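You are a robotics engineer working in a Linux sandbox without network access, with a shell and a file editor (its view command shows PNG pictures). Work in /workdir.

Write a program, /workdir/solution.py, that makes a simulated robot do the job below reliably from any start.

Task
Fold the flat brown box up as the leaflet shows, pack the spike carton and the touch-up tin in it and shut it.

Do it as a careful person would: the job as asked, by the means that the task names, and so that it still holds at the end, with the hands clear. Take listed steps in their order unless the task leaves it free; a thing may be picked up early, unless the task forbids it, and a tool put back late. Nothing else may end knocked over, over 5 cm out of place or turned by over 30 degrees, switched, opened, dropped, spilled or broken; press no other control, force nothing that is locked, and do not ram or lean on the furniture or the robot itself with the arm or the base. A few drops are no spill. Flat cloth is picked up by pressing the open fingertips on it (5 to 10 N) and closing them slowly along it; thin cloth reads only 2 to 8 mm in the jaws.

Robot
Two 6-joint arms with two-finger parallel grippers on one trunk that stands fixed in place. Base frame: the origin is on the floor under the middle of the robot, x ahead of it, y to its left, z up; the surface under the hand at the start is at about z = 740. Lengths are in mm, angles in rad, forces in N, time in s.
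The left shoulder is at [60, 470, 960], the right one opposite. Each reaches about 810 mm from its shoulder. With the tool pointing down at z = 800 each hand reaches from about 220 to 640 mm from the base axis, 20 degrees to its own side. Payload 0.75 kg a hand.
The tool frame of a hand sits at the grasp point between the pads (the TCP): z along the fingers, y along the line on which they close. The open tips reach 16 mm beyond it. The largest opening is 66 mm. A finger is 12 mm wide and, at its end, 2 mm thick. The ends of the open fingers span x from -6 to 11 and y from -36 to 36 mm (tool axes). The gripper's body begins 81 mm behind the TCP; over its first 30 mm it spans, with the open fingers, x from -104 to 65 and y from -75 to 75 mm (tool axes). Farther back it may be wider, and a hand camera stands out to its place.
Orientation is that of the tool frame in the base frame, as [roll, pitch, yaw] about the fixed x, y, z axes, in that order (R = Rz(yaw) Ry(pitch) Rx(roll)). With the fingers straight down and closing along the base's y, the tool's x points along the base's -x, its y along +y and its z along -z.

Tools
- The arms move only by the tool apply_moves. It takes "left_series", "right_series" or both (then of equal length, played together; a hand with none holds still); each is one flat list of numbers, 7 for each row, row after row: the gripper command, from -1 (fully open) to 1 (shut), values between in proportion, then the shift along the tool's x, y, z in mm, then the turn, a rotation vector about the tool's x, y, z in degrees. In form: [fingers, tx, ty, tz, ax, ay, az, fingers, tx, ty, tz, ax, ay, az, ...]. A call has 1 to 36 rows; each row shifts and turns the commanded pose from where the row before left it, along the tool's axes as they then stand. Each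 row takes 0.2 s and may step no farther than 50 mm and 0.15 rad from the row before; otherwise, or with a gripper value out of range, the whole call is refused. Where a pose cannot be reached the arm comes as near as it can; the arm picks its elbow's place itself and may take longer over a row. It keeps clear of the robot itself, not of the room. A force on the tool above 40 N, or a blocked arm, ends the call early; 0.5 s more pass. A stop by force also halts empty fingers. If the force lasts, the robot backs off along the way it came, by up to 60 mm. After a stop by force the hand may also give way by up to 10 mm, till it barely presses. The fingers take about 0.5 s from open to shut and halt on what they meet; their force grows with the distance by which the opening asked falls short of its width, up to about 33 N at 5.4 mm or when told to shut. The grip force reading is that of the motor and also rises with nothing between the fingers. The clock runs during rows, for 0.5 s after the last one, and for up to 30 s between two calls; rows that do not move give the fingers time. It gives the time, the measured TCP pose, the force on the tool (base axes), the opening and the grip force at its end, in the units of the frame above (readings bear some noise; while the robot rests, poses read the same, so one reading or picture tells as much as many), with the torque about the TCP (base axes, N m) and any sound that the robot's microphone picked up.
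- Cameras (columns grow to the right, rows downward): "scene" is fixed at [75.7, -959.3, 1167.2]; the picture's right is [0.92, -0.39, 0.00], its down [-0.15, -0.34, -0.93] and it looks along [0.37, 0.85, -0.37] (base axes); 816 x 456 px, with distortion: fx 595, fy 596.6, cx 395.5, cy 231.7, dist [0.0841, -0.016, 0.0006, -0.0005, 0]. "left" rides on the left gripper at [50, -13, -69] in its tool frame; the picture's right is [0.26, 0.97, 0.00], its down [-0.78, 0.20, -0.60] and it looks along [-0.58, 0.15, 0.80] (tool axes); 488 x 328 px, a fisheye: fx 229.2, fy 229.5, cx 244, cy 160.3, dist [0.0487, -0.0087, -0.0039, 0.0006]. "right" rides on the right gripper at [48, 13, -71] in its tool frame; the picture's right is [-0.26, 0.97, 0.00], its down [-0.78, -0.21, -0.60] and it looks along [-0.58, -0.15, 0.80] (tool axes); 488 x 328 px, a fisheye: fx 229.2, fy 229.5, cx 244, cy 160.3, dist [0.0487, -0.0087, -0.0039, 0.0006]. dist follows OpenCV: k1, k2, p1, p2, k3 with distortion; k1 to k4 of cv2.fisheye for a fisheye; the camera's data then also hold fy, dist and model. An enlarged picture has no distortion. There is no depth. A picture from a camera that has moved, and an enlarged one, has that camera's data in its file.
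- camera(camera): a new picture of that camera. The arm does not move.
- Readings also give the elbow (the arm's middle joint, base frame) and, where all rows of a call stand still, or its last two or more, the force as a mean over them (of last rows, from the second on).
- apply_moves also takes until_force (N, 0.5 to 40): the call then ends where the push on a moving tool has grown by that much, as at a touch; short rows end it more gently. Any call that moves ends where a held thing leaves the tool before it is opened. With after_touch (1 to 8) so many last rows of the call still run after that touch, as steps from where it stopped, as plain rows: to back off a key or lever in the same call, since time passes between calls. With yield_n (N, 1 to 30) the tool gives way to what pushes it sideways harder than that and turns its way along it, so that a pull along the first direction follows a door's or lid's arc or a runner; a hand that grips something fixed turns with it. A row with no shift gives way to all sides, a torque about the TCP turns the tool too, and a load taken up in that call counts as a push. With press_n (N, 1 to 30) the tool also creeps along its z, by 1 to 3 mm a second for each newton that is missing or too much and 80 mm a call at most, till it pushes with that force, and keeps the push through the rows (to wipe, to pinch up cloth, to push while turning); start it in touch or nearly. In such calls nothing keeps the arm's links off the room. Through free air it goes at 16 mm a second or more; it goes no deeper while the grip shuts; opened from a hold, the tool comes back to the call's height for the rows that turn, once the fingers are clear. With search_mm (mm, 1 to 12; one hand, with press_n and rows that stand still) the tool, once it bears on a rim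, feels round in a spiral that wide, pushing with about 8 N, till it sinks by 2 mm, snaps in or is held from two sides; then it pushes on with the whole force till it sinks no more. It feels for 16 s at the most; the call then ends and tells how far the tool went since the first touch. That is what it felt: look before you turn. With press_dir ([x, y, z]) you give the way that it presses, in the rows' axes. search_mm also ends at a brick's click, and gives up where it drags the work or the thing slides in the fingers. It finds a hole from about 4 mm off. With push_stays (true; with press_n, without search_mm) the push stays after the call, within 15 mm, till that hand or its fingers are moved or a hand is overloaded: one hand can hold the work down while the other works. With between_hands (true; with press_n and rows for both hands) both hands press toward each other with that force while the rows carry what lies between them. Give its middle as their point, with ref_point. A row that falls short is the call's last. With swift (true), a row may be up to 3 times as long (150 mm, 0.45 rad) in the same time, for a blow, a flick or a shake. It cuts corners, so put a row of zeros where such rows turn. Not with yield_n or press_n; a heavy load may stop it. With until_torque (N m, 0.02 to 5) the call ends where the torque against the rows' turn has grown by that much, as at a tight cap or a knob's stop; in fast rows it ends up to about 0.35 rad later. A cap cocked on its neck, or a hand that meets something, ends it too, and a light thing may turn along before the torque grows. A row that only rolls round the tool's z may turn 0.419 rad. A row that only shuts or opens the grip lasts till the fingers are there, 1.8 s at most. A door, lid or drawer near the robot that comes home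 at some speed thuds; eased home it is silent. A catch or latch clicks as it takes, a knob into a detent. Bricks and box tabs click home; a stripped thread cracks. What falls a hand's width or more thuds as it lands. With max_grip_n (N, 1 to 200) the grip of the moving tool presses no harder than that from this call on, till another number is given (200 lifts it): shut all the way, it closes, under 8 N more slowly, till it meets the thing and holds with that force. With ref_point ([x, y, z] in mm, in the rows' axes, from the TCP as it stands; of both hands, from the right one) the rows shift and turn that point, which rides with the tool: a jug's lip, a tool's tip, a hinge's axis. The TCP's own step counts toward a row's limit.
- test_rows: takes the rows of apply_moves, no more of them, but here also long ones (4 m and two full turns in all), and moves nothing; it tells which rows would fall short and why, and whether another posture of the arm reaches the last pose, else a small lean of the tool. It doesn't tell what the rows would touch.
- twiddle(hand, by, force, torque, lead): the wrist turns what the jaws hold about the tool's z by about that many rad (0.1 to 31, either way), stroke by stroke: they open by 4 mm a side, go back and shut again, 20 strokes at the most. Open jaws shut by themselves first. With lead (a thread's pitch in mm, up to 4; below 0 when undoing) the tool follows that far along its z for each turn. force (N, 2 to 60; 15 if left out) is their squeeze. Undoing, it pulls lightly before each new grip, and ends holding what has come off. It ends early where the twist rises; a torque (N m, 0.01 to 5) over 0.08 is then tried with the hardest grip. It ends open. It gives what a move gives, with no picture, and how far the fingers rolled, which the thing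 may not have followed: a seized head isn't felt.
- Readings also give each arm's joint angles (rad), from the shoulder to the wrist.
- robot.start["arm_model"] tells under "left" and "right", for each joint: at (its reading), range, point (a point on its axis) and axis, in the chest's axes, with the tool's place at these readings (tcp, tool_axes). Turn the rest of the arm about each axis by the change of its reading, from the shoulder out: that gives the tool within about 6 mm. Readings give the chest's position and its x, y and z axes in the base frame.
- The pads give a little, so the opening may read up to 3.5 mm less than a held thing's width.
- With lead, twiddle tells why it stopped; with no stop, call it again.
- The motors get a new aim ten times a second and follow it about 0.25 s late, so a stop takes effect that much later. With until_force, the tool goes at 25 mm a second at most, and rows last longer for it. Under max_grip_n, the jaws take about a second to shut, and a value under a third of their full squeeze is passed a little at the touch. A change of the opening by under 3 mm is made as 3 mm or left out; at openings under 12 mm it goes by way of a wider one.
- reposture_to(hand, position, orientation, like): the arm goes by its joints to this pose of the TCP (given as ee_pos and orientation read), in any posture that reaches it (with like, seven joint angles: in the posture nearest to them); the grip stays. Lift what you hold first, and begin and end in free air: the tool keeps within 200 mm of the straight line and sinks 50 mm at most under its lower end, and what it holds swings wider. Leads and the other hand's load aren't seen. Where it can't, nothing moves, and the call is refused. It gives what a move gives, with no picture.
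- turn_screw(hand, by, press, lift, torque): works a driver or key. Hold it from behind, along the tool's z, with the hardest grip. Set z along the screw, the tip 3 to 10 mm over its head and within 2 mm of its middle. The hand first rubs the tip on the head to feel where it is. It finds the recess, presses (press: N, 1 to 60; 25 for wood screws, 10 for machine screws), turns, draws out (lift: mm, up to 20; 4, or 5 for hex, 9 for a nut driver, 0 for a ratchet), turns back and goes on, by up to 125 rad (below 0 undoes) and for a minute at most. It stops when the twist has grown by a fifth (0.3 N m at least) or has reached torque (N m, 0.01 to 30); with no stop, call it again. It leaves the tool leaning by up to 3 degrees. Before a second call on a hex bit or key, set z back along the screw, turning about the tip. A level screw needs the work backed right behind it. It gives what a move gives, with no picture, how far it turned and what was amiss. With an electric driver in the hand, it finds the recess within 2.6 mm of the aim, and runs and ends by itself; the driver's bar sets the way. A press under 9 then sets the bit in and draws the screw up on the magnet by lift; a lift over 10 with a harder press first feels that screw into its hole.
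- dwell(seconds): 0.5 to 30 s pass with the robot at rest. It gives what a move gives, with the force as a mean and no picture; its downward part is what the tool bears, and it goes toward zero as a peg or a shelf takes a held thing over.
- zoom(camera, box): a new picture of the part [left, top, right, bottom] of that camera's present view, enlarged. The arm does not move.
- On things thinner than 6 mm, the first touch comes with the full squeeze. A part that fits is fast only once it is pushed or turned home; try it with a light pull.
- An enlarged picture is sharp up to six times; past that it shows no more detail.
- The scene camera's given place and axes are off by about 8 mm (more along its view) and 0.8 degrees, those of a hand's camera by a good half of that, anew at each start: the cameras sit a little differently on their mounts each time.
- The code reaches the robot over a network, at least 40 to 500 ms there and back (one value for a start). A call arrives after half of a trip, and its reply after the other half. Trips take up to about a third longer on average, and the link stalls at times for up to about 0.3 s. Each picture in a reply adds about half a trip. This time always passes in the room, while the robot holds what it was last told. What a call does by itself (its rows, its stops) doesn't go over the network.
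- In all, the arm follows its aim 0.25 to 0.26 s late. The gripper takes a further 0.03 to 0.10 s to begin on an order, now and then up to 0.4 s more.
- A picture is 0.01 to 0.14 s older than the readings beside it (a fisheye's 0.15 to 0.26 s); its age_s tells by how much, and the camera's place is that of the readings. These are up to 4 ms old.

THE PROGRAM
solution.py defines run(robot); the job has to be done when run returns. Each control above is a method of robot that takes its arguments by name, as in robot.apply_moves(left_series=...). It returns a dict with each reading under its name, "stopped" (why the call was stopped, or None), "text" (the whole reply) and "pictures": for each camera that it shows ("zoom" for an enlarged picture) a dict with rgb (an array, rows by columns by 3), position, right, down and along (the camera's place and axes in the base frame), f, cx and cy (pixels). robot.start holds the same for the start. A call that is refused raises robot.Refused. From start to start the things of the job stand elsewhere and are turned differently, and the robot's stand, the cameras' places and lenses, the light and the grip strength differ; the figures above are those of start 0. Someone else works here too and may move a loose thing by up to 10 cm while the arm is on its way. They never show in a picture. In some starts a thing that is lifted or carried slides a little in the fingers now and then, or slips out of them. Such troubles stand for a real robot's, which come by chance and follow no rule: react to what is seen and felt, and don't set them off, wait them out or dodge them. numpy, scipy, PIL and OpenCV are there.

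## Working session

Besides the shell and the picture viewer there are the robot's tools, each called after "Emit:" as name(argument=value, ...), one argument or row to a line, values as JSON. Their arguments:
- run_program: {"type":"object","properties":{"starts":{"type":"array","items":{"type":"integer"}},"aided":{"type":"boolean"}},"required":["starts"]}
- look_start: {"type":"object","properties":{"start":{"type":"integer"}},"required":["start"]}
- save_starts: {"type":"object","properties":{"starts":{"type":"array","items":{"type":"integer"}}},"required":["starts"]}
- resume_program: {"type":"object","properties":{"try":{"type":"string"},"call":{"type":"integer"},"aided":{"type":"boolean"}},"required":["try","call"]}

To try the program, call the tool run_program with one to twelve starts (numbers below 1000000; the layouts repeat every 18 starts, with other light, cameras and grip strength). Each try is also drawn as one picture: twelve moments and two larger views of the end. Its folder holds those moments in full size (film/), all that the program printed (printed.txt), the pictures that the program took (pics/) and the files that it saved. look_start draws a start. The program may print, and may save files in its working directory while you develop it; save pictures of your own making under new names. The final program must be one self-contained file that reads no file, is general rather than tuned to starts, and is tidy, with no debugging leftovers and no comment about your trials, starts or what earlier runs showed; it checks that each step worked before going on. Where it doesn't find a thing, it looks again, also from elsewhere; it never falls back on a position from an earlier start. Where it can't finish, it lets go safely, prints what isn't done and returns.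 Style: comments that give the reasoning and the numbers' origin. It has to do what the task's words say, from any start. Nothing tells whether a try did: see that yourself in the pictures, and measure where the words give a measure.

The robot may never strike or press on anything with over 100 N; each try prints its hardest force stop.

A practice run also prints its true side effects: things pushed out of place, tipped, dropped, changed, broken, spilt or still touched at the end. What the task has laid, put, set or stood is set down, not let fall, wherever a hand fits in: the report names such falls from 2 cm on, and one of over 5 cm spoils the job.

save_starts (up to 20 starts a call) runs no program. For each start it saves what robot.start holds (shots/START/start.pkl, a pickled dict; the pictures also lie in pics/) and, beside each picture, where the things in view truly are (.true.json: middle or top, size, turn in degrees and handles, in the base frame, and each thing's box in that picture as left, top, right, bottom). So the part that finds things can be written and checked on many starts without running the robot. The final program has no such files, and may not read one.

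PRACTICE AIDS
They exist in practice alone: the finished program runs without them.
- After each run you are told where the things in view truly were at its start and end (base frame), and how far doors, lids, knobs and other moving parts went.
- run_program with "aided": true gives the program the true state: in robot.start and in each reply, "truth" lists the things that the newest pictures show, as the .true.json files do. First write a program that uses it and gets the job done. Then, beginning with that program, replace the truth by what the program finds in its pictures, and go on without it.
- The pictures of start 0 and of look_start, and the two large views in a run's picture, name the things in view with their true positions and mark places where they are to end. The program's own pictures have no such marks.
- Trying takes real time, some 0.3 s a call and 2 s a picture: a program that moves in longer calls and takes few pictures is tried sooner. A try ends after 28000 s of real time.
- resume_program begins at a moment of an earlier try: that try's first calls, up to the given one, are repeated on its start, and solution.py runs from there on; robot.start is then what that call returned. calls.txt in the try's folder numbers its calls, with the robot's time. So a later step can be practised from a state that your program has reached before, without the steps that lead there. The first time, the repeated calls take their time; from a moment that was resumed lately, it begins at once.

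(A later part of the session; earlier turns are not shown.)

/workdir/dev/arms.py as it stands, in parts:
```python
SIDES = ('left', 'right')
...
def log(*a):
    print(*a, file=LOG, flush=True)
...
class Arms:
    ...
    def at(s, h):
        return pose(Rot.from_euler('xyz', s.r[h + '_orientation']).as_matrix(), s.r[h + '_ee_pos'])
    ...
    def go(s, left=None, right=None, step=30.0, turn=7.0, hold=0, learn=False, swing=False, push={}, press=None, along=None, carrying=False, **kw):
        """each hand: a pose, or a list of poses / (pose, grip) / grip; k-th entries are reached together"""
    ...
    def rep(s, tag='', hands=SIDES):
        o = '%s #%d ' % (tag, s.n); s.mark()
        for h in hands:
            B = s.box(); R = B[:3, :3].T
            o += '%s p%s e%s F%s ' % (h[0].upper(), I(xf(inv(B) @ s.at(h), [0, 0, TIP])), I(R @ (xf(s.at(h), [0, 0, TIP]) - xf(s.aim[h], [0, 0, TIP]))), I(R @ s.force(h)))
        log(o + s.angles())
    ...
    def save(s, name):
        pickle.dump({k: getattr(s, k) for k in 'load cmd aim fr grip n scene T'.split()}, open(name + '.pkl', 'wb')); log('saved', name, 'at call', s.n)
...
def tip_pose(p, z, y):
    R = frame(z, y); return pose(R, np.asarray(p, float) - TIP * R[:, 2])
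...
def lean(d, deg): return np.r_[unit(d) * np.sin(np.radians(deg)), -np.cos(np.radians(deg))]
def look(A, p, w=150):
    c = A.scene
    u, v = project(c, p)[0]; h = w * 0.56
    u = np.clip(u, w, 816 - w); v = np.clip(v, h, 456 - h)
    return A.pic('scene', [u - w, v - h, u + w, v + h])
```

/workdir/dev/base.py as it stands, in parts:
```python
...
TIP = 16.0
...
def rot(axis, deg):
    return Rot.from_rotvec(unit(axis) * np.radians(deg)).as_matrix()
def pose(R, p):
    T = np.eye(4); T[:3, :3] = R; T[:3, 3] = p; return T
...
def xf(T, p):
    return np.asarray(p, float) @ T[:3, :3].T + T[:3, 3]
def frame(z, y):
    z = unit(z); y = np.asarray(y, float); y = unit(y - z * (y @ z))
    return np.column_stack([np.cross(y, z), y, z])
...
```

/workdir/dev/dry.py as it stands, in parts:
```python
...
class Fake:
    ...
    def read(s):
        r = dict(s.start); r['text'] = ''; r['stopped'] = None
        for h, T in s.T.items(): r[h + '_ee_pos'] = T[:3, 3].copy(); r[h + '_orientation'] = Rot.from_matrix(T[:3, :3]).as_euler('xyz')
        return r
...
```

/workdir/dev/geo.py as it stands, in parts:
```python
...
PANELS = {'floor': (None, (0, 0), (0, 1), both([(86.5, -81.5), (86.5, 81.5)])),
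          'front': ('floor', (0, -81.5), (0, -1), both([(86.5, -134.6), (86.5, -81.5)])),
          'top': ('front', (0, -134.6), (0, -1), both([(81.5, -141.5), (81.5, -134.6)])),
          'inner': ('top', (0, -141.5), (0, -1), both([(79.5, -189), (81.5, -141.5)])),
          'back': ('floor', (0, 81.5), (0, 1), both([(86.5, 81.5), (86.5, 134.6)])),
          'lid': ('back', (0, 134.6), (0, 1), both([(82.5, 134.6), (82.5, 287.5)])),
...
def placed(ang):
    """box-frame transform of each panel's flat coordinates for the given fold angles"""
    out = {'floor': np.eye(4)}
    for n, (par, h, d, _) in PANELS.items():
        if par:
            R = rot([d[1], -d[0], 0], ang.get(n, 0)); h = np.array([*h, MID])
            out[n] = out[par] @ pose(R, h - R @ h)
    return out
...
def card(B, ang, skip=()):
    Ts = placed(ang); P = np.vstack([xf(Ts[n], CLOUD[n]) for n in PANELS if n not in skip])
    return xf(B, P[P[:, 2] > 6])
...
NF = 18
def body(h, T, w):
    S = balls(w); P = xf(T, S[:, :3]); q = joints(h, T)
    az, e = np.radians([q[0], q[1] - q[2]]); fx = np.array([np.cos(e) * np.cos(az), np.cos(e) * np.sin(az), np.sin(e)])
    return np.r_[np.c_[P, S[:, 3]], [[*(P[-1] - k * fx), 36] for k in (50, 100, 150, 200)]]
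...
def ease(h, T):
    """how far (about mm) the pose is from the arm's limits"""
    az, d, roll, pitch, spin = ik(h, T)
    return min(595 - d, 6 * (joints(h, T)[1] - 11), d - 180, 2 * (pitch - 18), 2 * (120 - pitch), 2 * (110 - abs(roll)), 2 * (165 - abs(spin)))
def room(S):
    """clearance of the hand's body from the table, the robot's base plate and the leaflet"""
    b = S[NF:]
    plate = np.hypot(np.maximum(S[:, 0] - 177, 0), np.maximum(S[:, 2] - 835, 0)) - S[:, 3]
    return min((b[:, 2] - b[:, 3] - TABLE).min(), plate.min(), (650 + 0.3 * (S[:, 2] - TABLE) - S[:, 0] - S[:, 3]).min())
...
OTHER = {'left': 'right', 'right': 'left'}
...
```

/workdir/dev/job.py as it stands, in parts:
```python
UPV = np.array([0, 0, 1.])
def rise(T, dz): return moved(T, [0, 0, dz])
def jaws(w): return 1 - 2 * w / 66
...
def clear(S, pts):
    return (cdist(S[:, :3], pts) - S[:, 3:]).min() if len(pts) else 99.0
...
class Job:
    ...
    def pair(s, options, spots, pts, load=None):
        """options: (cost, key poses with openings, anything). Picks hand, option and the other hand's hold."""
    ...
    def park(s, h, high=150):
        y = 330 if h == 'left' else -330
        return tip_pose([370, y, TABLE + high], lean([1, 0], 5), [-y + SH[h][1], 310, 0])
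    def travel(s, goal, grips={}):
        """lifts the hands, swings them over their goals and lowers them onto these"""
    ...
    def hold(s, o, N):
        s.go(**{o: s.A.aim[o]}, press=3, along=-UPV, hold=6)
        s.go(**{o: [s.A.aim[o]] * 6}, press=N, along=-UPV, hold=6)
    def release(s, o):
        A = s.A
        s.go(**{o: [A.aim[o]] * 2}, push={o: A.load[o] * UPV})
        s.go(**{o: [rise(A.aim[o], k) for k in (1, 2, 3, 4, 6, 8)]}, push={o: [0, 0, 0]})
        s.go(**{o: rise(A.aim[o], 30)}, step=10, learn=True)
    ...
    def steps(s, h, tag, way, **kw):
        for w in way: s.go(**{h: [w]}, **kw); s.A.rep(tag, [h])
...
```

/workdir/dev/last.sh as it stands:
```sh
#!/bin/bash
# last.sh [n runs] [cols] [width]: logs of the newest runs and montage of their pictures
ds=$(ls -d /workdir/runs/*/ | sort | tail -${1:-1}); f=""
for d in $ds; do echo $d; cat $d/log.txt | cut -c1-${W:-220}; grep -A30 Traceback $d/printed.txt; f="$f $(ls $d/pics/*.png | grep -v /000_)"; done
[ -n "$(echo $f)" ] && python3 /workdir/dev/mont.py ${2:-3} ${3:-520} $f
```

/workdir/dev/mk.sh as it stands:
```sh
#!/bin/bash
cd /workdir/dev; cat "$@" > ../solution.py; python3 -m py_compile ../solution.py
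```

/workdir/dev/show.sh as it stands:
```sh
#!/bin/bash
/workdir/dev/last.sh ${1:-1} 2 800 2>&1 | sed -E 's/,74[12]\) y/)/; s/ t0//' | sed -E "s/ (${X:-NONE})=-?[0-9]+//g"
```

```bash
cd /workdir/dev; cat >> job.py <<'E'
def lid_at(s, back, lid=0): return s.B @ placed({'back': back, 'lid': lid})['lid']
def plan_raise(s):
    options = []; pts = card(s.B, s.ang, skip=['wingL', 'wingR'])
    for sx in (1, -1):
        for tilt in (20, 30, 40):
            for flip in (1, -1):
                G = tip_pose([sx * 78, 210, 22], lean([0, -1], tilt), [flip, 0, 0])
                if min(clear(body(h, s.B @ G, 66), pts) for h in SIDES) > 6: options.append((0, [(lid_at(s, t) @ G, w) for t, w in ((0, 66), (25, 0), (50, 66))], (G, sx, tilt, flip)))
    pts = np.vstack([card(s.B, {**s.ang, 'back': 90, 'lid': t}) for t in (0, 20)])
    return s.pair(options, lambda w: [(0, s.at(0, 10, 3)), (1, s.at(0, -5, 3)), (1, s.at(-25 * w[1], 10, 3))], pts)
def shover(s, h, states, others=None):
    """orientation and tip path for a shut hand that pushes the lid from behind through these (back, lid) angles"""
    best = (-1e9, None)
    for u in (0, -35, 35):
        tips = [xf(lid_at(s, b, l), [u, r, -1]) for b, l, r in states]
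        for tilt in (35, 45, 55):
            for yaw in (0, -20, 20):
                z = s.B[:3, :3] @ rot(UPV, yaw) @ lean([0, -1], tilt)
                for r in (0, 90, 180, 270):
                    R = frame(z, s.B[:3, 0]) @ rot(UPV, r); m = 35
                    for p, (b, l, _) in zip(tips, states):
                        T = pose(R, p - TIP * z); S = body(h, T, 0)
                        m = min(m, ease(h, T), room(S), clear(S[NF:], card(s.B, {**s.ang, 'back': b, 'lid': l})) + 10)
                    m -= abs(u) / 20 + abs(yaw) / 10 + abs(tilt - 50) / 5
                    if m > best[0]: best = (m, (R, u, tilt, yaw, r))
    return best
E
cat > e23.py <<'E'
def run(robot):
    try: work(robot)
    except (Trouble, RuntimeError) as e: log('TROUBLE', e)
def work(robot):
    J = Job(robot, '/workdir/dev/s6.pkl'); A = J.A; s = J
    s.ang = {**{n: 90 for n in PANELS}, 'bearL': 80, 'bearR': 80, 'back': 0, 'lid': 0, 'wingL': 100, 'wingR': 100, 'flap': 100}
    m, (h, (G, *k), Hd) = plan_raise(s); o = OTHER[h]; log('raise', m, h, k)
    s.travel({h: lid_at(s, 0) @ G, o: rise(Hd, 22)}, {h: -1, o: 1}); s.hold(o, 14)
    s.go(**{h: [1]}, hold=3); A.rep('grip %.1f' % A.r[h + '_gripper_width'])
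    for top in (20, 50): s.go(**{h: [lid_at(s, t) @ G for t in range(top - 20, top + 1, 5)]}, hold=2 if top < 50 else 15); A.rep('up', [h])
    look(A, s.at(0, 150, 60), 130)
    s.go(**{h: [lid_at(s, t) @ G for t in (45, 40, 35)] + [-1]}, hold=2); A.rep('let go', [h])
    s.ang['back'] = 33
    states = [(25, 0, 270), (60, 0, 270), (91, 0, 270), (91, 24, 270)]
    m, (R, u, *k) = shover(s, h, states); log('shove', m, u, k)
    P = lambda b, l, r=270, off=1: pose(R, xf(lid_at(s, b, l), [u, r, -off]) - TIP * R[:, 2])
    s.travel({h: P(33, 0, 320, 25)}, {h: 1})
    s.go(**{h: P(33, 0, 270, 25)}, learn=True); A.rep('under', [h])
    s.steps(h, 'shove', [P(b, 0) for b in (33, 45, 60, 75, 91)] + [P(91, l) for l in (10, 20, 28)], step=10, hold=4)
    look(A, s.at(0, 60, 90), 130)
    s.go(**{h: [P(91, 10), P(75, 10), P(60, 10), P(45, 10)]}, step=10); A.rep('back', [h])
    s.release(o)
    s.go(**{o: rise(A.aim[o], 80)}); s.go(**{o: s.park(o)}, swing=True); A.rep('free')
    look(A, s.at(0, 60, 90), 130)
    A.save('s7')
    states = [(55, 15, 260), (70, 40, 260), (85, 70, 255), (90, 90, 250)]
    m, (R, u, *k) = shover(s, h, states); log('close', m, u, k)
    s.go(**{h: P(50, 10, 260, 20)}, swing=True)
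    s.steps(h, 'close', [P(b, l, 260) for b, l in ((55, 15), (62, 28), (68, 40), (75, 52), (80, 62), (82, 72), (84, 80), (86, 86))], step=6, hold=5)
    look(A, s.at(0, 0, 60), 110)
    s.steps(h, 'close', [P(90, 90, 260)], step=3, hold=5)
    s.go(**{h: [A.aim[h]] * 3}, press=6, along=-UPV, hold=15); A.rep('press', [h])
    look(A, s.at(0, 0, 60), 110)
    s.release(h); A.rep('end', [h])
    s.go(**{h: rise(A.aim[h], 60)}); A.rep('end', [h])
    look(A, s.at(0, 0, 60), 110)
E
./mk.sh base.py arms.py geo.py job.py e23.py
```

```text
(no output)
```

Emit:
resume_program(
  try="054_start3",
  call=260,
  aided=true,
)

```text
start 3: the program ran to its end; ended at 750 s after 48 calls; force stops 0; side effects: none; picture: runs/055_start3/film.png
truly, at the start (base frame, mm): flat brown box middle [442.0, 9.0, 742.0], turned -164.0 degrees; spike carton middle [620.0, 271.0, 750.0], turned 24.0 degrees; flat brown box inside top [442.0, 8.0, 743.0], turned -164.0 degrees; touch-up tin middle [347.0, 264.0, 750.0], turned 120.0 degrees; flat brown box right side middle [333.0, -23.0, 742.0], turned to -0.0 degrees (shut 90.0, open 0.0); flat brown box right front ear middle [303.0, 81.0, 742.0], turned to -0.0 degrees (shut 90.0, open 0.0); flat brown box right back ear middle [364.0, -126.0, 742.0], turned to -0.0 degrees (shut 90.0, open 0.0); flat brown box inner wall middle [395.0, 170.0, 742.0], turned to 0.0 degrees (shut 90.0, open 0.0); flat brown box wall top middle [403.0, 142.0, 742.0], turned to -0.0 degrees (shut 90.0, open 0.0); flat brown box front wall middle [411.0, 113.0, 742.0], turned to 0.0 degrees (shut 90.0, open 0.0); flat brown box back wall middle [473.0, -94.0, 742.0], turned to -0.1 degrees (shut 90.0, open 0.0); flat brown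 box right lid wing middle [404.0, -225.0, 741.0], turned to -0.0 degrees (shut 90.0, open 0.0); flat brown box left front ear middle [520.0, 144.0, 742.0], turned to -0.0 degrees (shut 90.0, open 0.0); flat brown box left side middle [551.0, 41.0, 742.0], turned to -0.0 degrees (shut 90.0, open 0.0); flat brown box lid middle [502.0, -193.0, 741.0], turned to 0.1 degrees (shut 90.0, open 0.0); flat brown box left back ear middle [581.0, -62.0, 742.0], turned to -0.0 degrees (shut 90.0, open 0.0)
truly, at the end (base frame, mm): flat brown box middle [400.0, 130.0, 741.0], turned -179.0 degrees; spike carton middle [620.0, 271.0, 750.0], turned 24.0 degrees; flat brown box inside top [400.0, 128.0, 743.0], turned -179.0 degrees; touch-up tin middle [347.0, 264.0, 750.0], turned 120.0 degrees; flat brown box wall top middle [398.0, 208.0, 795.0], turned to 86.9 degrees (shut 90.0, open 0.0); flat brown box inner wall middle [398.0, 205.0, 769.0], turned to 92.3 degrees (shut 90.0, open 0.0); flat brown box right front ear middle [341.0, 207.0, 769.0], turned to 89.6 degrees (shut 90.0, open 0.0); flat brown box front wall middle [398.0, 212.0, 768.0], turned to 89.5 degrees (shut 90.0, open 0.0); flat brown box right side middle [313.0, 128.0, 768.0], turned to 89.0 degrees (shut 90.0, open 0.0); flat brown box left side middle [487.0, 131.0, 768.0], turned to 89.0 degrees (shut 90.0, open 0.0); flat brown box right back ear middle [342.0, 42.0, 768.0], turned to 73.0 degrees (shut 90.0, open 0.0); flat brown box left back ear middle [459.0, 48.0, 768.0], turned to 81.0 degrees (shut 90.0, open 0.0); flat brown box back wall middle [402.0, 22.0, 747.0], turned to 11.0 degrees (shut 90.0, open 0.0); flat brown box right lid wing middle [322.0, -81.0, 785.0], turned to 92.8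 degrees (shut 90.0, open 0.0); flat brown box lid middle [403.0, -79.0, 764.0], turned to -1.7 degrees (shut 90.0, open 0.0); flat brown box left lid wing middle [482.0, -78.0, 784.0], turned to 98.7 degrees (shut 90.0, open 0.0)
truly, parts that move: flat brown box right side turns from 90 (shut) to 0 (open) degrees: -0 at the start, -0 to 90.3 on the way, 89 at the end; flat brown box right front ear turns from 90 (shut) to 0 (open) degrees: -0 at the start, -0 to 89.6 on the way, 89.6 at the end; flat brown box right back ear turns from 90 (shut) to 0 (open) degrees: -0 at the start, -0 to 85.8 on the way, 73 at the end; flat brown box inner wall turns from 90 (shut) to 0 (open) degrees: 0 at the start, 0 to 92.3 on the way, 92.3 at the end; flat brown box wall top turns from 90 (shut) to 0 (open) degrees: -0 at the start, -0 to 94.8 on the way, 86.9 at the end; flat brown box front wall turns from 90 (shut) to 0 (open) degrees: 0 at the start, 0 to 89.5 on the way, 89.5 at the end; flat brown box back wall turns from 90 (shut) to 0 (open) degrees: -0.1 at the start, -0.2 to 45.4 on the way, 11 at the end; flat brown box right lid wing turns from 90 (shut) to 0 (open) degrees: -0 at the start, -0 to 172 on the way, 92.8 at the end
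```

```bash
cd /workdir; X='FW|IW|WT|LFE|RFE|LS|RS' dev/show.sh
```

```text
/workdir/runs/055_start3/
raise 19.11242295413654 right [1, 40, 1]
grip 2.2 #266 L p(4,6,6) e(1,-3,0) F(0,0,16) R p(85,209,18) e(4,0,-4) F(6,6,4) box(404,132)-180 LBE=80 LLW=99 LF=102 RBE=80 RLW=94 
up #267 R p(84,192,62) e(4,-1,-3) F(2,-1,-7) box(403,131)180 BW=19 LBE=81 LLW=99 L=3 LF=102 RBE=80 RLW=92 
up #268 R p(79,146,109) e(-1,0,-4) F(5,9,-3) box(403,131)-180 BW=45 LBE=86 LLW=99 L=7 LF=102 RBE=86 RLW=92 
let go #270 R p(77,173,92) e(-3,0,0) F(-5,-7,-1) box(403,131)-180 BW=12 LBE=81 LLW=99 L=-3 LF=102 RBE=80 RLW=93 
shove 34.0 0 [45, 0, 0]
under #274 R p(6,251,81) e(4,-1,-1) F(5,4,1) box(403,131)-180 BW=12 LBE=81 LLW=99 L=-3 LF=102 RBE=80 RLW=93 
shove #275 R p(-1,239,102) e(-3,0,0) F(0,-1,-5) box(403,131)-180 BW=12 LBE=81 LLW=99 L=-3 LF=102 RBE=80 RLW=93 
shove #276 R p(0,214,134) e(-2,0,1) F(0,0,-4) box(403,131)-180 BW=12 LBE=81 LLW=99 L=-3 LF=102 RBE=80 RLW=93 
shove #277 R p(-1,176,167) e(-3,0,4) F(4,4,0) box(403,131)-180 BW=12 LBE=81 LLW=99 L=-3 LF=102 RBE=80 RLW=93 
shove #278 R p(-1,132,182) e(-3,1,-1) F(5,5,0) box(403,131)-180 BW=12 LBE=81 LLW=99 L=-3 LF=102 RBE=80 RLW=93 
shove #279 R p(-1,80,188) e(-3,1,-2) F(6,7,0) box(403,131)-180 BW=12 LBE=81 LLW=99 L=-3 LF=102 RBE=80 RLW=93 
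shove #280 R p(-1,57,185) e(-3,1,-3) F(6,6,0) box(403,131)-180 BW=12 LBE=81 LLW=99 L=-3 LF=102 RBE=80 RLW=93 
shove #281 R p(0,34,179) e(-2,2,-3) F(7,9,0) box(403,131)-180 BW=12 LBE=81 LLW=99 L=-3 LF=102 RBE=80 RLW=93 
shove #282 R p(-1,17,171) e(-3,2,-3) F(7,9,0) box(403,131)-180 BW=12 LBE=81 LLW=99 L=-3 LF=102 RBE=80 RLW=93 
back #284 R p(-2,197,150) e(-4,1,2) F(-6,-5,-2) box(403,131)-180 BW=12 LBE=81 LLW=99 L=-2 LF=102 RBE=80 RLW=93 
free #289 L p(27,-194,157) e(-5,4,7) F(-5,2,0) R p(-2,199,151) e(-3,1,2) F(-5,-4,-2) box(402,132)-180 BW=12 LBE=81 LLW=99 L=-2 LF=102 RBE=80 RLW=93 
saved s7 at call 290
close 19.401843463013506 35 [45, 0, 90]
close #292 R p(33,156,161) e(-3,0,-1) F(6,4,0) box(402,132)-180 BW=12 LBE=81 LLW=99 L=-2 LF=102 RBE=80 RLW=93 
close #293 R p(35,109,172) e(-1,1,-2) F(5,5,0) box(402,132)-180 BW=12 LBE=81 LLW=99 L=-2 LF=102 RBE=80 RLW=93 
close #294 R p(34,65,169) e(-2,1,-2) F(5,6,1) box(402,132)-180 BW=12 LBE=81 LLW=99 L=-2 LF=102 RBE=80 RLW=93 
close #295 R p(33,22,151) e(-3,1,-3) F(6,8,0) box(402,132)-180 BW=12 LBE=81 LLW=99 L=-2 LF=102 RBE=80 RLW=93 
close #296 R p(34,-7,129) e(-2,1,-4) F(6,9,1) box(402,132)-180 BW=12 LBE=81 LLW=99 L=-2 LF=102 RBE=80 RLW=93 
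close #297 R p(34,-23,107) e(-2,0,-4) F(6,9,1) box(402,132)-180 BW=12 LBE=81 LLW=99 L=-2 LF=102 RBE=80 RLW=93 
close #298 R p(33,-33,88) e(-3,1,-4) F(6,10,2) box(402,132)-180 BW=12 LBE=81 LLW=99 L=-2 LF=102 RBE=80 RLW=93 
close #299 R p(32,-38,70) e(-4,1,-5) F(5,10,3) box(402,132)-180 BW=12 LBE=81 LLW=99 L=-2 LF=102 RBE=80 RLW=93 
close #301 R p(32,-44,54) e(-4,1,-3) F(6,10,1) box(402,132)-180 BW=12 LBE=81 LLW=99 L=-2 LF=102 RBE=80 RLW=93 
press #302 R p(32,-40,11) e(-3,6,0) F(6,6,6) box(401,131,750) y-180 t6 BW=11 LBE=81 LLW=99 L=-2 LF=102 RBE=73 RLW=93 
end #306 R p(29,-46,55) e(-4,2,6) F(-9,-13,-4) box(400,130)-179 BW=11 LBE=81 LLW=99 L=-2 LF=102 RBE=73 RLW=93 
end #307 R p(33,-47,108) e(-1,1,-1) F(-1,0,-4) box(400,130)-179 BW=11 LBE=81 LLW=99 L=-2 LF=102 RBE=73 RLW=93 
```

```bash
cd /workdir/dev; python3 - <<'E'
s=open('e23.py').read()
a=s.index("    m, (h, (G"); b=s.index("    states = [(25")
s=s[:a]+"    h, o = 'right', 'left'; s.ang['back'] = 12\n"+s[b:]
s=s.replace("'/workdir/dev/s6.pkl'","('055', 270)").replace("(25, 0, 270)","(8, 0, 275)")
s=s.replace("P(33, 0, 320, 25)","P(10, 0, 320, 20)").replace("P(33, 0, 270, 25)","P(10, 0, 278, 20)").replace("(33, 45, 60, 75, 91)","(15, 30, 45, 60, 75, 91)")
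open('e24.py','w').write(s)
E
./mk.sh base.py arms.py geo.py job.py e24.py
```

```text
(no output)
```

Emit:
resume_program(
  try="055_start3",
  call=270,
  aided=true,
)

```text
start 3: the program ran to its end; ended at 751 s after 39 calls; force stops 0; side effects: touch up tin on the floor; kit box lid is still touched; picture: runs/056_start3/film.png
truly, at the start (base frame, mm): flat brown box middle [442.0, 9.0, 742.0], turned -164.0 degrees; spike carton middle [620.0, 271.0, 750.0], turned 24.0 degrees; flat brown box inside top [442.0, 8.0, 743.0], turned -164.0 degrees; touch-up tin middle [347.0, 264.0, 750.0], turned 120.0 degrees; flat brown box right side middle [333.0, -23.0, 742.0], turned to -0.0 degrees (shut 90.0, open 0.0); flat brown box right front ear middle [303.0, 81.0, 742.0], turned to -0.0 degrees (shut 90.0, open 0.0); flat brown box right back ear middle [364.0, -126.0, 742.0], turned to -0.0 degrees (shut 90.0, open 0.0); flat brown box inner wall middle [395.0, 170.0, 742.0], turned to 0.0 degrees (shut 90.0, open 0.0); flat brown box wall top middle [403.0, 142.0, 742.0], turned to -0.0 degrees (shut 90.0, open 0.0); flat brown box front wall middle [411.0, 113.0, 742.0], turned to 0.0 degrees (shut 90.0, open 0.0); flat brown box back wall middle [473.0, -94.0, 742.0], turned to -0.1 degrees (shut 90.0, open 0.0); flat brown box right lid wing middle [404.0, -225.0, 741.0], turned to -0.0 degrees (shut 90.0, open 0.0); flat brown box left front ear middle [520.0, 144.0, 742.0], turned to -0.0 degrees (shut 90.0, open 0.0); flat brown box left side middle [551.0, 41.0, 742.0], turned to -0.0 degrees (shut 90.0, open 0.0); flat brown box lid middle [502.0, -193.0, 741.0], turned to 0.1 degrees (shut 90.0, open 0.0);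 flat brown box left back ear middle [581.0, -62.0, 742.0], turned to -0.0 degrees (shut 90.0, open 0.0)
truly, at the end (base frame, mm): flat brown box middle [426.0, 407.0, 741.0], turned 175.0 degrees; spike carton middle [620.0, 271.0, 750.0], turned 24.0 degrees; flat brown box inside top [426.0, 405.0, 743.0], turned 175.0 degrees; touch-up tin middle [351.0, 801.0, 10.0], turned -116.0 degrees; flat brown box lid flap middle [406.0, 179.0, 880.0], turned to 101.5 degrees (shut 90.0, open 0.0); flat brown box lid middle [409.0, 221.0, 818.0], turned to 6.9 degrees (shut 90.0, open 0.0); flat brown box right lid wing middle [330.0, 239.0, 836.0], turned to 92.8 degrees (shut 90.0, open 0.0); flat brown box left lid wing middle [489.0, 224.0, 836.0], turned to 98.6 degrees (shut 90.0, open 0.0); flat brown box right back ear middle [361.0, 331.0, 769.0], turned to 83.8 degrees (shut 90.0, open 0.0); flat brown box back wall middle [417.0, 303.0, 756.0], turned to 31.7 degrees (shut 90.0, open 0.0); flat brown box right side middle [340.0, 415.0, 768.0], turned to 89.0 degrees (shut 90.0, open 0.0); flat brown box left back ear middle [476.0, 321.0, 769.0], turned to 83.8 degrees (shut 90.0, open 0.0); flat brown box wall top middle [433.0, 485.0, 794.0], turned to 86.9 degrees (shut 90.0, open 0.0); flat brown box left side middle [513.0, 399.0, 768.0], turned to 89.0 degrees (shut 90.0, open 0.0); flat brown box right front ear middle [376.0, 490.0, 768.0], turned to 89.6 degrees (shut 90.0, open 0.0); flat brown box inner wall middle [433.0, 481.0, 768.0], turned to 92.3 degrees (shut 90.0, open 0.0)
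truly, parts that move: flat brown box right side turns from 90 (shut) to 0 (open) degrees: -0 at the start, -0 to 90.2 on the way, 89 at the end; flat brown box right front ear turns from 90 (shut) to 0 (open) degrees: -0 at the start, -0 to 89.6 on the way, 89.6 at the end; flat brown box right back ear turns from 90 (shut) to 0 (open) degrees: -0 at the start, -0 to 90 on the way, 83.8 at the end; flat brown box inner wall turns from 90 (shut) to 0 (open) degrees: 0 at the start, 0 to 92.3 on the way, 92.3 at the end; flat brown box wall top turns from 90 (shut) to 0 (open) degrees: -0 at the start, -0 to 94.7 on the way, 86.9 at the end; flat brown box front wall turns from 90 (shut) to 0 (open) degrees: 0 at the start, 0 to 89.5 on the way, 89.5 at the end; flat brown box back wall turns from 90 (shut) to 0 (open) degrees: -0.1 at the start, -0.1 to 90.5 on the way, 31.7 at the end; flat brown box right lid wing turns from 90 (shut) to 0 (open) degrees: -0 at the start, -0 to 99.6 on the way, 92.8 at the end
```

```bash
cd /workdir; X='FW|IW|WT|LFE|RFE|LS|RS' dev/show.sh
```

```text
/workdir/runs/056_start3/
shove 34.0 0 [45, 0, 90]
under #274 R p(2,277,14) e(2,-1,-1) F(5,4,2) box(403,131)-180 BW=12 LBE=81 LLW=99 L=-3 LF=102 RBE=80 RLW=93 
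shove #275 R p(-4,269,47) e(-4,4,-1) F(2,2,-3) box(403,132)-180 BW=20 LBE=81 LLW=99 LF=102 RBE=80 RLW=93 
shove #276 R p(-3,249,95) e(-3,2,1) F(0,0,-4) box(403,132)-180 BW=25 LBE=82 LLW=99 L=11 LF=102 RBE=82 RLW=93 
shove #277 R p(-3,219,133) e(-3,1,0) F(0,0,-4) box(403,132)-180 BW=41 LBE=85 LLW=99 L=8 LF=102 RBE=85 RLW=93 
shove #278 R p(-4,181,166) e(-4,2,3) F(6,4,-1) box(403,132)-180 BW=53 LBE=87 LLW=99 L=10 LF=102 RBE=87 RLW=93 
shove #279 R p(-4,137,181) e(-4,3,-2) F(6,6,-1) box(403,132)-180 BW=67 LBE=88 LLW=99 L=10 LF=102 RBE=88 RLW=93 
shove #280 R p(-4,85,187) e(-4,3,-3) F(6,7,-1) box(403,132)-180 BW=82 LBE=89 LLW=99 L=10 LF=102 RBE=89 RLW=93 
shove #281 R p(-3,61,185) e(-3,3,-3) F(7,7,-1) box(403,132)-180 BW=89 LBE=90 LLW=99 L=10 LF=102 RBE=90 RLW=93 
shove #282 R p(-5,39,179) e(-5,4,-3) F(6,8,1) box(403,132)-180 BW=90 LBE=90 LLW=99 L=17 LF=102 RBE=90 RLW=93 
   !! 283 ['the left wrist leant on something, up to 4 N']
shove #283 R p(-6,24,171) e(-6,6,-3) F(9,14,1) box(403,132)-180 BW=90 LBE=90 LLW=99 L=24 LF=102 RBE=90 RLW=93 
   !! 285 ['the left wrist leant on something, up to 4 N']
back #285 R p(-3,201,149) e(-3,1,0) F(-7,-4,-2) box(403,132)-180 BW=47 LBE=86 LLW=99 L=9 LF=102 RBE=86 RLW=93 
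free #290 L p(24,-196,156) e(-5,2,6) F(-5,2,-2) R p(-1,202,150) e(-3,1,1) F(-4,-3,-2) box(402,133)-179 BW=46 LBE=86 LLW=99 L=9 LF=102 RBE=86 RLW=93 
saved s7 at call 291
close 20.017223320116955 35 [45, 0, 90]
close #293 R p(25,168,161) e(-3,1,-1) F(4,4,0) box(401,140)178 BW=56 LBE=87 LLW=99 L=10 LF=102 RBE=87 RLW=93 
close #294 R p(25,133,171) e(-3,1,-2) F(4,6,0) box(403,152)177 BW=66 LBE=88 LLW=99 L=11 LF=102 RBE=88 RLW=93 
close #295 R p(30,91,168) e(-3,3,-3) F(6,8,1) box(404,153,744) y178 t1 BW=77 LBE=89 LLW=99 L=13 LF=102 RBE=89 RLW=93 
close #296 R p(33,103,151) e(-3,3,-4) F(5,8,0) box(406,209)179 BW=74 LBE=88 LLW=99 L=13 LF=102 RBE=88 RLW=93 
close #297 R p(32,103,128) e(-3,2,-5) F(6,9,1) box(407,238)178 BW=73 LBE=88 LLW=99 L=13 LF=102 RBE=88 RLW=93 
close #298 R p(32,114,107) e(-4,2,-5) F(6,10,1) box(408,264)178 BW=68 LBE=88 LLW=99 L=12 LF=102 RBE=88 RLW=93 
close #299 R p(34,116,89) e(-6,2,-2) F(5,9,4) box(410,277)179 BW=65 LBE=88 LLW=99 L=12 LF=102 RBE=88 RLW=93 
   !! 300 ['heard: thud, thud']
close #300 R p(33,159,71) e(-4,1,-4) F(5,10,2) box(416,325)176 BW=54 LBE=87 LLW=99 L=10 LF=102 RBE=87 RLW=93 
close #302 R p(34,185,55) e(-4,1,-2) F(5,9,3) box(419,356)176 BW=46 LBE=86 LLW=99 L=9 LF=102 RBE=86 RLW=93 
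press #303 R p(35,243,-3) e(-3,8,0) F(6,10,4) box(426,406,747) y175 t4 BW=30 LBE=84 LLW=99 L=7 LF=102 RBE=84 RLW=93 
end #307 R p(35,239,44) e(-2,3,9) F(-3,-7,-4) box(426,407)175 BW=31 LBE=84 LLW=99 L=6 LF=102 RBE=84 RLW=93 
end #308 R p(36,237,95) e(-1,1,-1) F(0,0,-4) box(426,407)175 t1 BW=31 LBE=84 LLW=99 L=7 LF=102 RBE=84 RLW=93 
```

View /tmp/m.png

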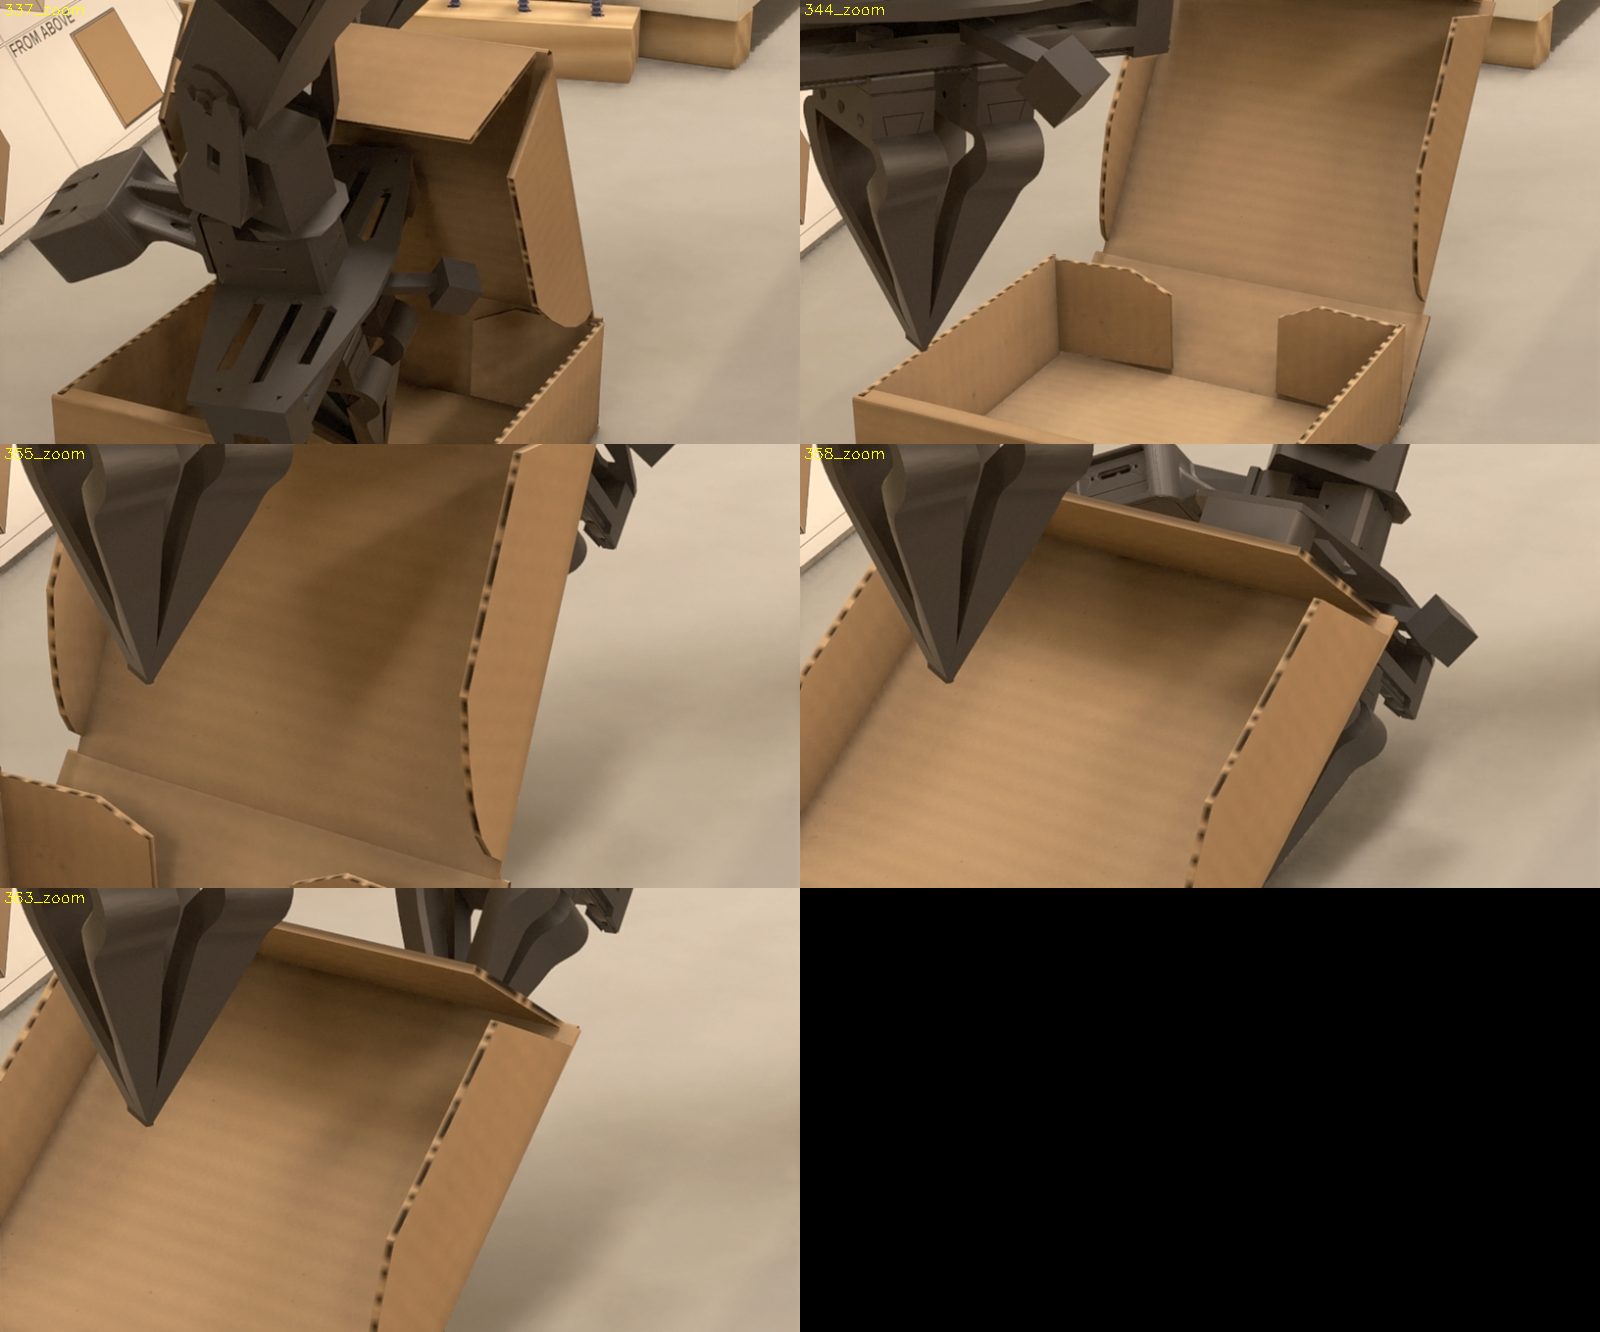

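```bash
cd /workdir/dev; cat > e25.py <<'E'
def run(robot):
    try: work(robot)
    except (Trouble, RuntimeError) as e: log('TROUBLE', e)
def work(robot):
    J = Job(robot, ('056', 291)); A = J.A; s = J
    s.ang = {**{n: 90 for n in PANELS}, 'bearL': 80, 'bearR': 80, 'back': 46, 'lid': 9, 'wingL': 100, 'wingR': 100, 'flap': 100}
    h, o = 'right', 'left'; best = (-1e9, None)
    pts = np.vstack([card(s.B, {**s.ang, 'back': 85, 'lid': l}, skip=['sideL', 'sideR', 'front', 'top', 'inner', 'fearL', 'fearR']) for l in (40, 55)])
    for sx in (1, -1):
        for flip in (1, -1):
            for tilt in (30, 40, 50):
                G = s.B @ tip_pose([sx * 86.5, -35, 36], lean([0, 1], tilt), [flip, 0, 0]); S = body(o, G, 30)
                m = min(ease(o, G), room(S), clear(S, pts) + 5); log(sx, flip, tilt, '%.0f %.0f %.0f' % (ease(o, G), room(S), clear(S, pts)))
                if m > best[0]: best = (m, G)
    G = best[1]
    s.go(**{o: (rise(G, 80), -1)}, swing=True); s.go(**{o: G}, step=15, learn=True); s.go(**{o: [1]}, hold=3); A.rep('grip %.1f' % A.r[o + '_gripper_width'])
    states = [(55, 15, 260), (70, 40, 260), (85, 70, 255), (90, 90, 250)]
    m, (R, u, *k) = shover(s, h, states); log('close', m, u, k)
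    P = lambda b, l, r=270, off=1: pose(R, xf(lid_at(s, b, l), [u, r, -off]) - TIP * R[:, 2])
    s.go(**{h: P(45, 9, 260, 20)}, swing=True)
    s.steps(h, 'close', [P(b, l, 260) for b, l in ((55, 10), (70, 12), (85, 20), (88, 35), (88, 48), (88, 58))], step=6, hold=5)
    look(A, s.at(0, 0, 60), 110)
    s.go(**{o: [jaws(30)]}, hold=2); s.go(**{o: A.aim[o] @ pose(np.eye(3), [0, 0, -70])}, step=10); A.rep('off', [h])
    s.steps(h, 'close', [P(b, l, 260) for b, l in ((86, 68), (86, 76), (87, 82), (88, 86))], step=5, hold=5)
    look(A, s.at(0, 0, 60), 110)
    s.steps(h, 'close', [P(90, 90, 260)], step=3, hold=5)
    s.go(**{h: [A.aim[h]] * 3}, press=4, along=-UPV, hold=10); A.rep('press', [h])
    look(A, s.at(0, 0, 60), 110)
    s.release(h); A.rep('end', [h])
    s.go(**{h: rise(A.aim[h], 60)}); A.rep('end', [h])
    look(A, s.at(0, 0, 60), 110)
E
./mk.sh base.py arms.py geo.py job.py e25.py
```

```text
(no output)
```

Emit:
resume_program(
  try="056_start3",
  call=291,
  aided=true,
)

```text
start 3: the program ran to its end; ended at 766 s after 26 calls; force stops 0; side effects: kit box lid is still touched; picture: runs/057_start3/film.png
truly, at the start (base frame, mm): flat brown box middle [442.0, 9.0, 742.0], turned -164.0 degrees; spike carton middle [620.0, 271.0, 750.0], turned 24.0 degrees; flat brown box inside top [442.0, 8.0, 743.0], turned -164.0 degrees; touch-up tin middle [347.0, 264.0, 750.0], turned 120.0 degrees; flat brown box right side middle [333.0, -23.0, 742.0], turned to -0.0 degrees (shut 90.0, open 0.0); flat brown box right front ear middle [303.0, 81.0, 742.0], turned to -0.0 degrees (shut 90.0, open 0.0); flat brown box right back ear middle [364.0, -126.0, 742.0], turned to -0.0 degrees (shut 90.0, open 0.0); flat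 brown box inner wall middle [395.0, 170.0, 742.0], turned to 0.0 degrees (shut 90.0, open 0.0); flat brown box wall top middle [403.0, 142.0, 742.0], turned to -0.0 degrees (shut 90.0, open 0.0); flat brown box front wall middle [411.0, 113.0, 742.0], turned to 0.0 degrees (shut 90.0, open 0.0); flat brown box back wall middle [473.0, -94.0, 742.0], turned to -0.1 degrees (shut 90.0, open 0.0); flat brown box right lid wing middle [404.0, -225.0, 741.0], turned to -0.0 degrees (shut 90.0, open 0.0); flat brown box left front ear middle [520.0, 144.0, 742.0], turned to -0.0 degrees (shut 90.0, open 0.0); flat brown box left side middle [551.0, 41.0, 742.0], turned to -0.0 degrees (shut 90.0, open 0.0); flat brown box lid middle [502.0, -193.0, 741.0], turned to 0.1 degrees (shut 90.0, open 0.0); flat brown box left back ear middle [581.0, -62.0, 742.0], turned to -0.0 degrees (shut 90.0, open 0.0)
truly, at the end (base frame, mm): flat brown box middle [379.0, 171.0, 741.0], turned 175.0 degrees; spike carton middle [620.0, 271.0, 750.0], turned 24.0 degrees; flat brown box inside top [379.0, 169.0, 743.0], turned 175.0 degrees; touch-up tin middle [349.0, 284.0, 750.0], turned 116.0 degrees; flat brown box lid flap middle [380.0, 188.0, 892.0], turned to 101.5 degrees (shut 90.0, open 0.0); flat brown box lid middle [375.0, 126.0, 851.0], turned to 55.8 degrees (shut 90.0, open 0.0); flat brown box left side middle [464.0, 164.0, 768.0], turned to 91.4 degrees (shut 90.0, open 0.0); flat brown box wall top middle [385.0, 249.0, 795.0], turned to 88.0 degrees (shut 90.0, open 0.0); flat brown box left lid wing middle [455.0, 136.0, 840.0], turned to 98.4 degrees (shut 90.0, open 0.0); flat brown box inner wall middle [385.0, 246.0, 769.0], turned to 91.2 degrees (shut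 90.0, open 0.0); flat brown box front wall middle [386.0, 253.0, 768.0], turned to 89.5 degrees (shut 90.0, open 0.0); flat brown box right lid wing middle [296.0, 150.0, 840.0], turned to 92.8 degrees (shut 90.0, open 0.0); flat brown box right front ear middle [328.0, 254.0, 768.0], turned to 89.6 degrees (shut 90.0, open 0.0); flat brown box left back ear middle [429.0, 88.0, 767.0], turned to 89.1 degrees (shut 90.0, open 0.0); flat brown box right side middle [292.0, 178.0, 768.0], turned to 89.1 degrees (shut 90.0, open 0.0); flat brown box back wall middle [372.0, 83.0, 767.0], turned to 74.7 degrees (shut 90.0, open 0.0)
truly, parts that move: flat brown box right side turns from 90 (shut) to 0 (open) degrees: -0 at the start, -0 to 89.1 on the way, 89.1 at the end; flat brown box right front ear turns from 90 (shut) to 0 (open) degrees: -0 at the start, -0 to 89.6 on the way, 89.6 at the end; flat brown box right back ear turns from 90 (shut) to 0 (open) degrees: -0 at the start, -0 to 90 on the way, 89.2 at the end; flat brown box inner wall turns from 90 (shut) to 0 (open) degrees: 0 at the start, 0 to 92.3 on the way, 91.2 at the end; flat brown box wall top turns from 90 (shut) to 0 (open) degrees: -0 at the start, -0 to 88 on the way, 88 at the end; flat brown box front wall turns from 90 (shut) to 0 (open) degrees: 0 at the start, 0 to 89.5 on the way, 89.5 at the end; flat brown box back wall turns from 90 (shut) to 0 (open) degrees: -0.1 at the start, -0.1 to 90.5 on the way, 74.7 at the end; flat brown box right lid wing turns from 90 (shut) to 0 (open) degrees: -0 at the start, -0 to 92.8 on the way, 92.8 at the end
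```

```bash
cd /workdir; X='FW|IW|WT|LFE|RFE|LS|RS' dev/show.sh
```

```text
/workdir/runs/057_start3/
1 1 30 15 67 -17
1 1 40 28 53 -6
1 1 50 14 27 6
1 -1 30 15 62 -4
1 -1 40 28 45 7
1 -1 50 14 27 19
-1 1 30 52 77 -17
-1 1 40 54 53 -6
-1 1 50 64 27 6
-1 -1 30 52 62 -4
-1 -1 40 54 45 7
-1 -1 50 64 27 19
grip 3.2 #294 L p(-94,-32,42) e(-7,2,6) F(-3,1,12) R p(-45,214,151) e(-4,1,2) F(-2,-1,-3) box(396,149)171 BW=43 LBE=88 LLW=98 L=8 LF=102 RBE=86 RLW=93 
close 18.25051803098097 35 [45, 0, 90]
close #296 R p(-6,188,157) e(-3,3,-1) F(4,5,0) box(396,149)171 t1 BW=50 LBE=88 LLW=98 L=9 LF=102 RBE=86 RLW=93 
close #297 R p(3,140,173) e(-3,1,-2) F(4,5,0) box(396,149)171 t1 BW=64 LBE=89 LLW=98 L=11 LF=102 RBE=86 RLW=93 
close #298 R p(13,79,173) e(-3,2,-3) F(4,7,0) box(396,149)171 t1 BW=82 LBE=89 LLW=98 L=14 LF=102 RBE=89 RLW=93 
close #299 R p(18,40,158) e(-5,2,-4) F(4,10,1) box(396,149)171 t1 BW=90 LBE=90 LLW=98 L=20 LF=102 RBE=90 RLW=93 
close #300 R p(19,18,142) e(-8,3,-1) F(3,8,1) box(396,149)171 t1 BW=90 LBE=90 LLW=98 L=33 LF=102 RBE=90 RLW=93 
close #301 R p(22,4,125) e(-8,2,-2) F(4,10,2) box(396,149)171 t1 BW=90 LBE=90 LLW=98 L=45 LF=102 RBE=90 RLW=93 
off #304 R p(14,10,124) e(-1,1,-3) F(2,3,2) box(382,160)176 BW=90 LBE=90 LLW=98 L=44 LF=101 RBE=90 RLW=93 
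close #305 R p(12,4,112) e(-4,0,0) F(2,5,3) box(383,162)176 BW=90 LBE=90 LLW=98 L=51 LF=101 RBE=90 RLW=93 
close #306 R p(12,-2,93) e(-5,2,-2) F(5,10,3) box(383,161)176 BW=90 LBE=90 LLW=98 L=62 LF=101 RBE=90 RLW=93 
close #307 R p(12,-6,82) e(-5,0,1) F(5,9,5) box(383,163)176 BW=90 LBE=90 LLW=98 L=70 LF=104 RBE=90 RLW=93 
close #308 R p(12,-8,74) e(-4,-1,4) F(6,11,7) box(382,165)176 BW=90 LBE=90 LLW=98 L=75 LF=114 RBE=90 RLW=93 
close #310 R p(13,-10,71) e(-5,-5,14) F(7,12,12) box(384,170)176 BW=90 LBE=90 LLW=98 L=77 LF=124 RBE=90 RLW=93 
press #311 R p(15,-9,67) e(-1,-1,0) F(6,11,6) box(382,167,745) y175 t2 BW=89 LBE=90 LLW=98 L=83 LF=116 RBE=90 RLW=93 
end #315 R p(11,-4,101) e(-2,1,-4) F(-3,-3,-3) box(379,170)175 BW=84 LBE=89 LLW=98 L=67 LF=102 RBE=89 RLW=93 
end #316 R p(11,-4,163) e(-2,1,-2) F(0,1,-4) box(379,171)175 BW=75 LBE=89 LLW=98 L=56 LF=102 RBE=89 RLW=93 
```

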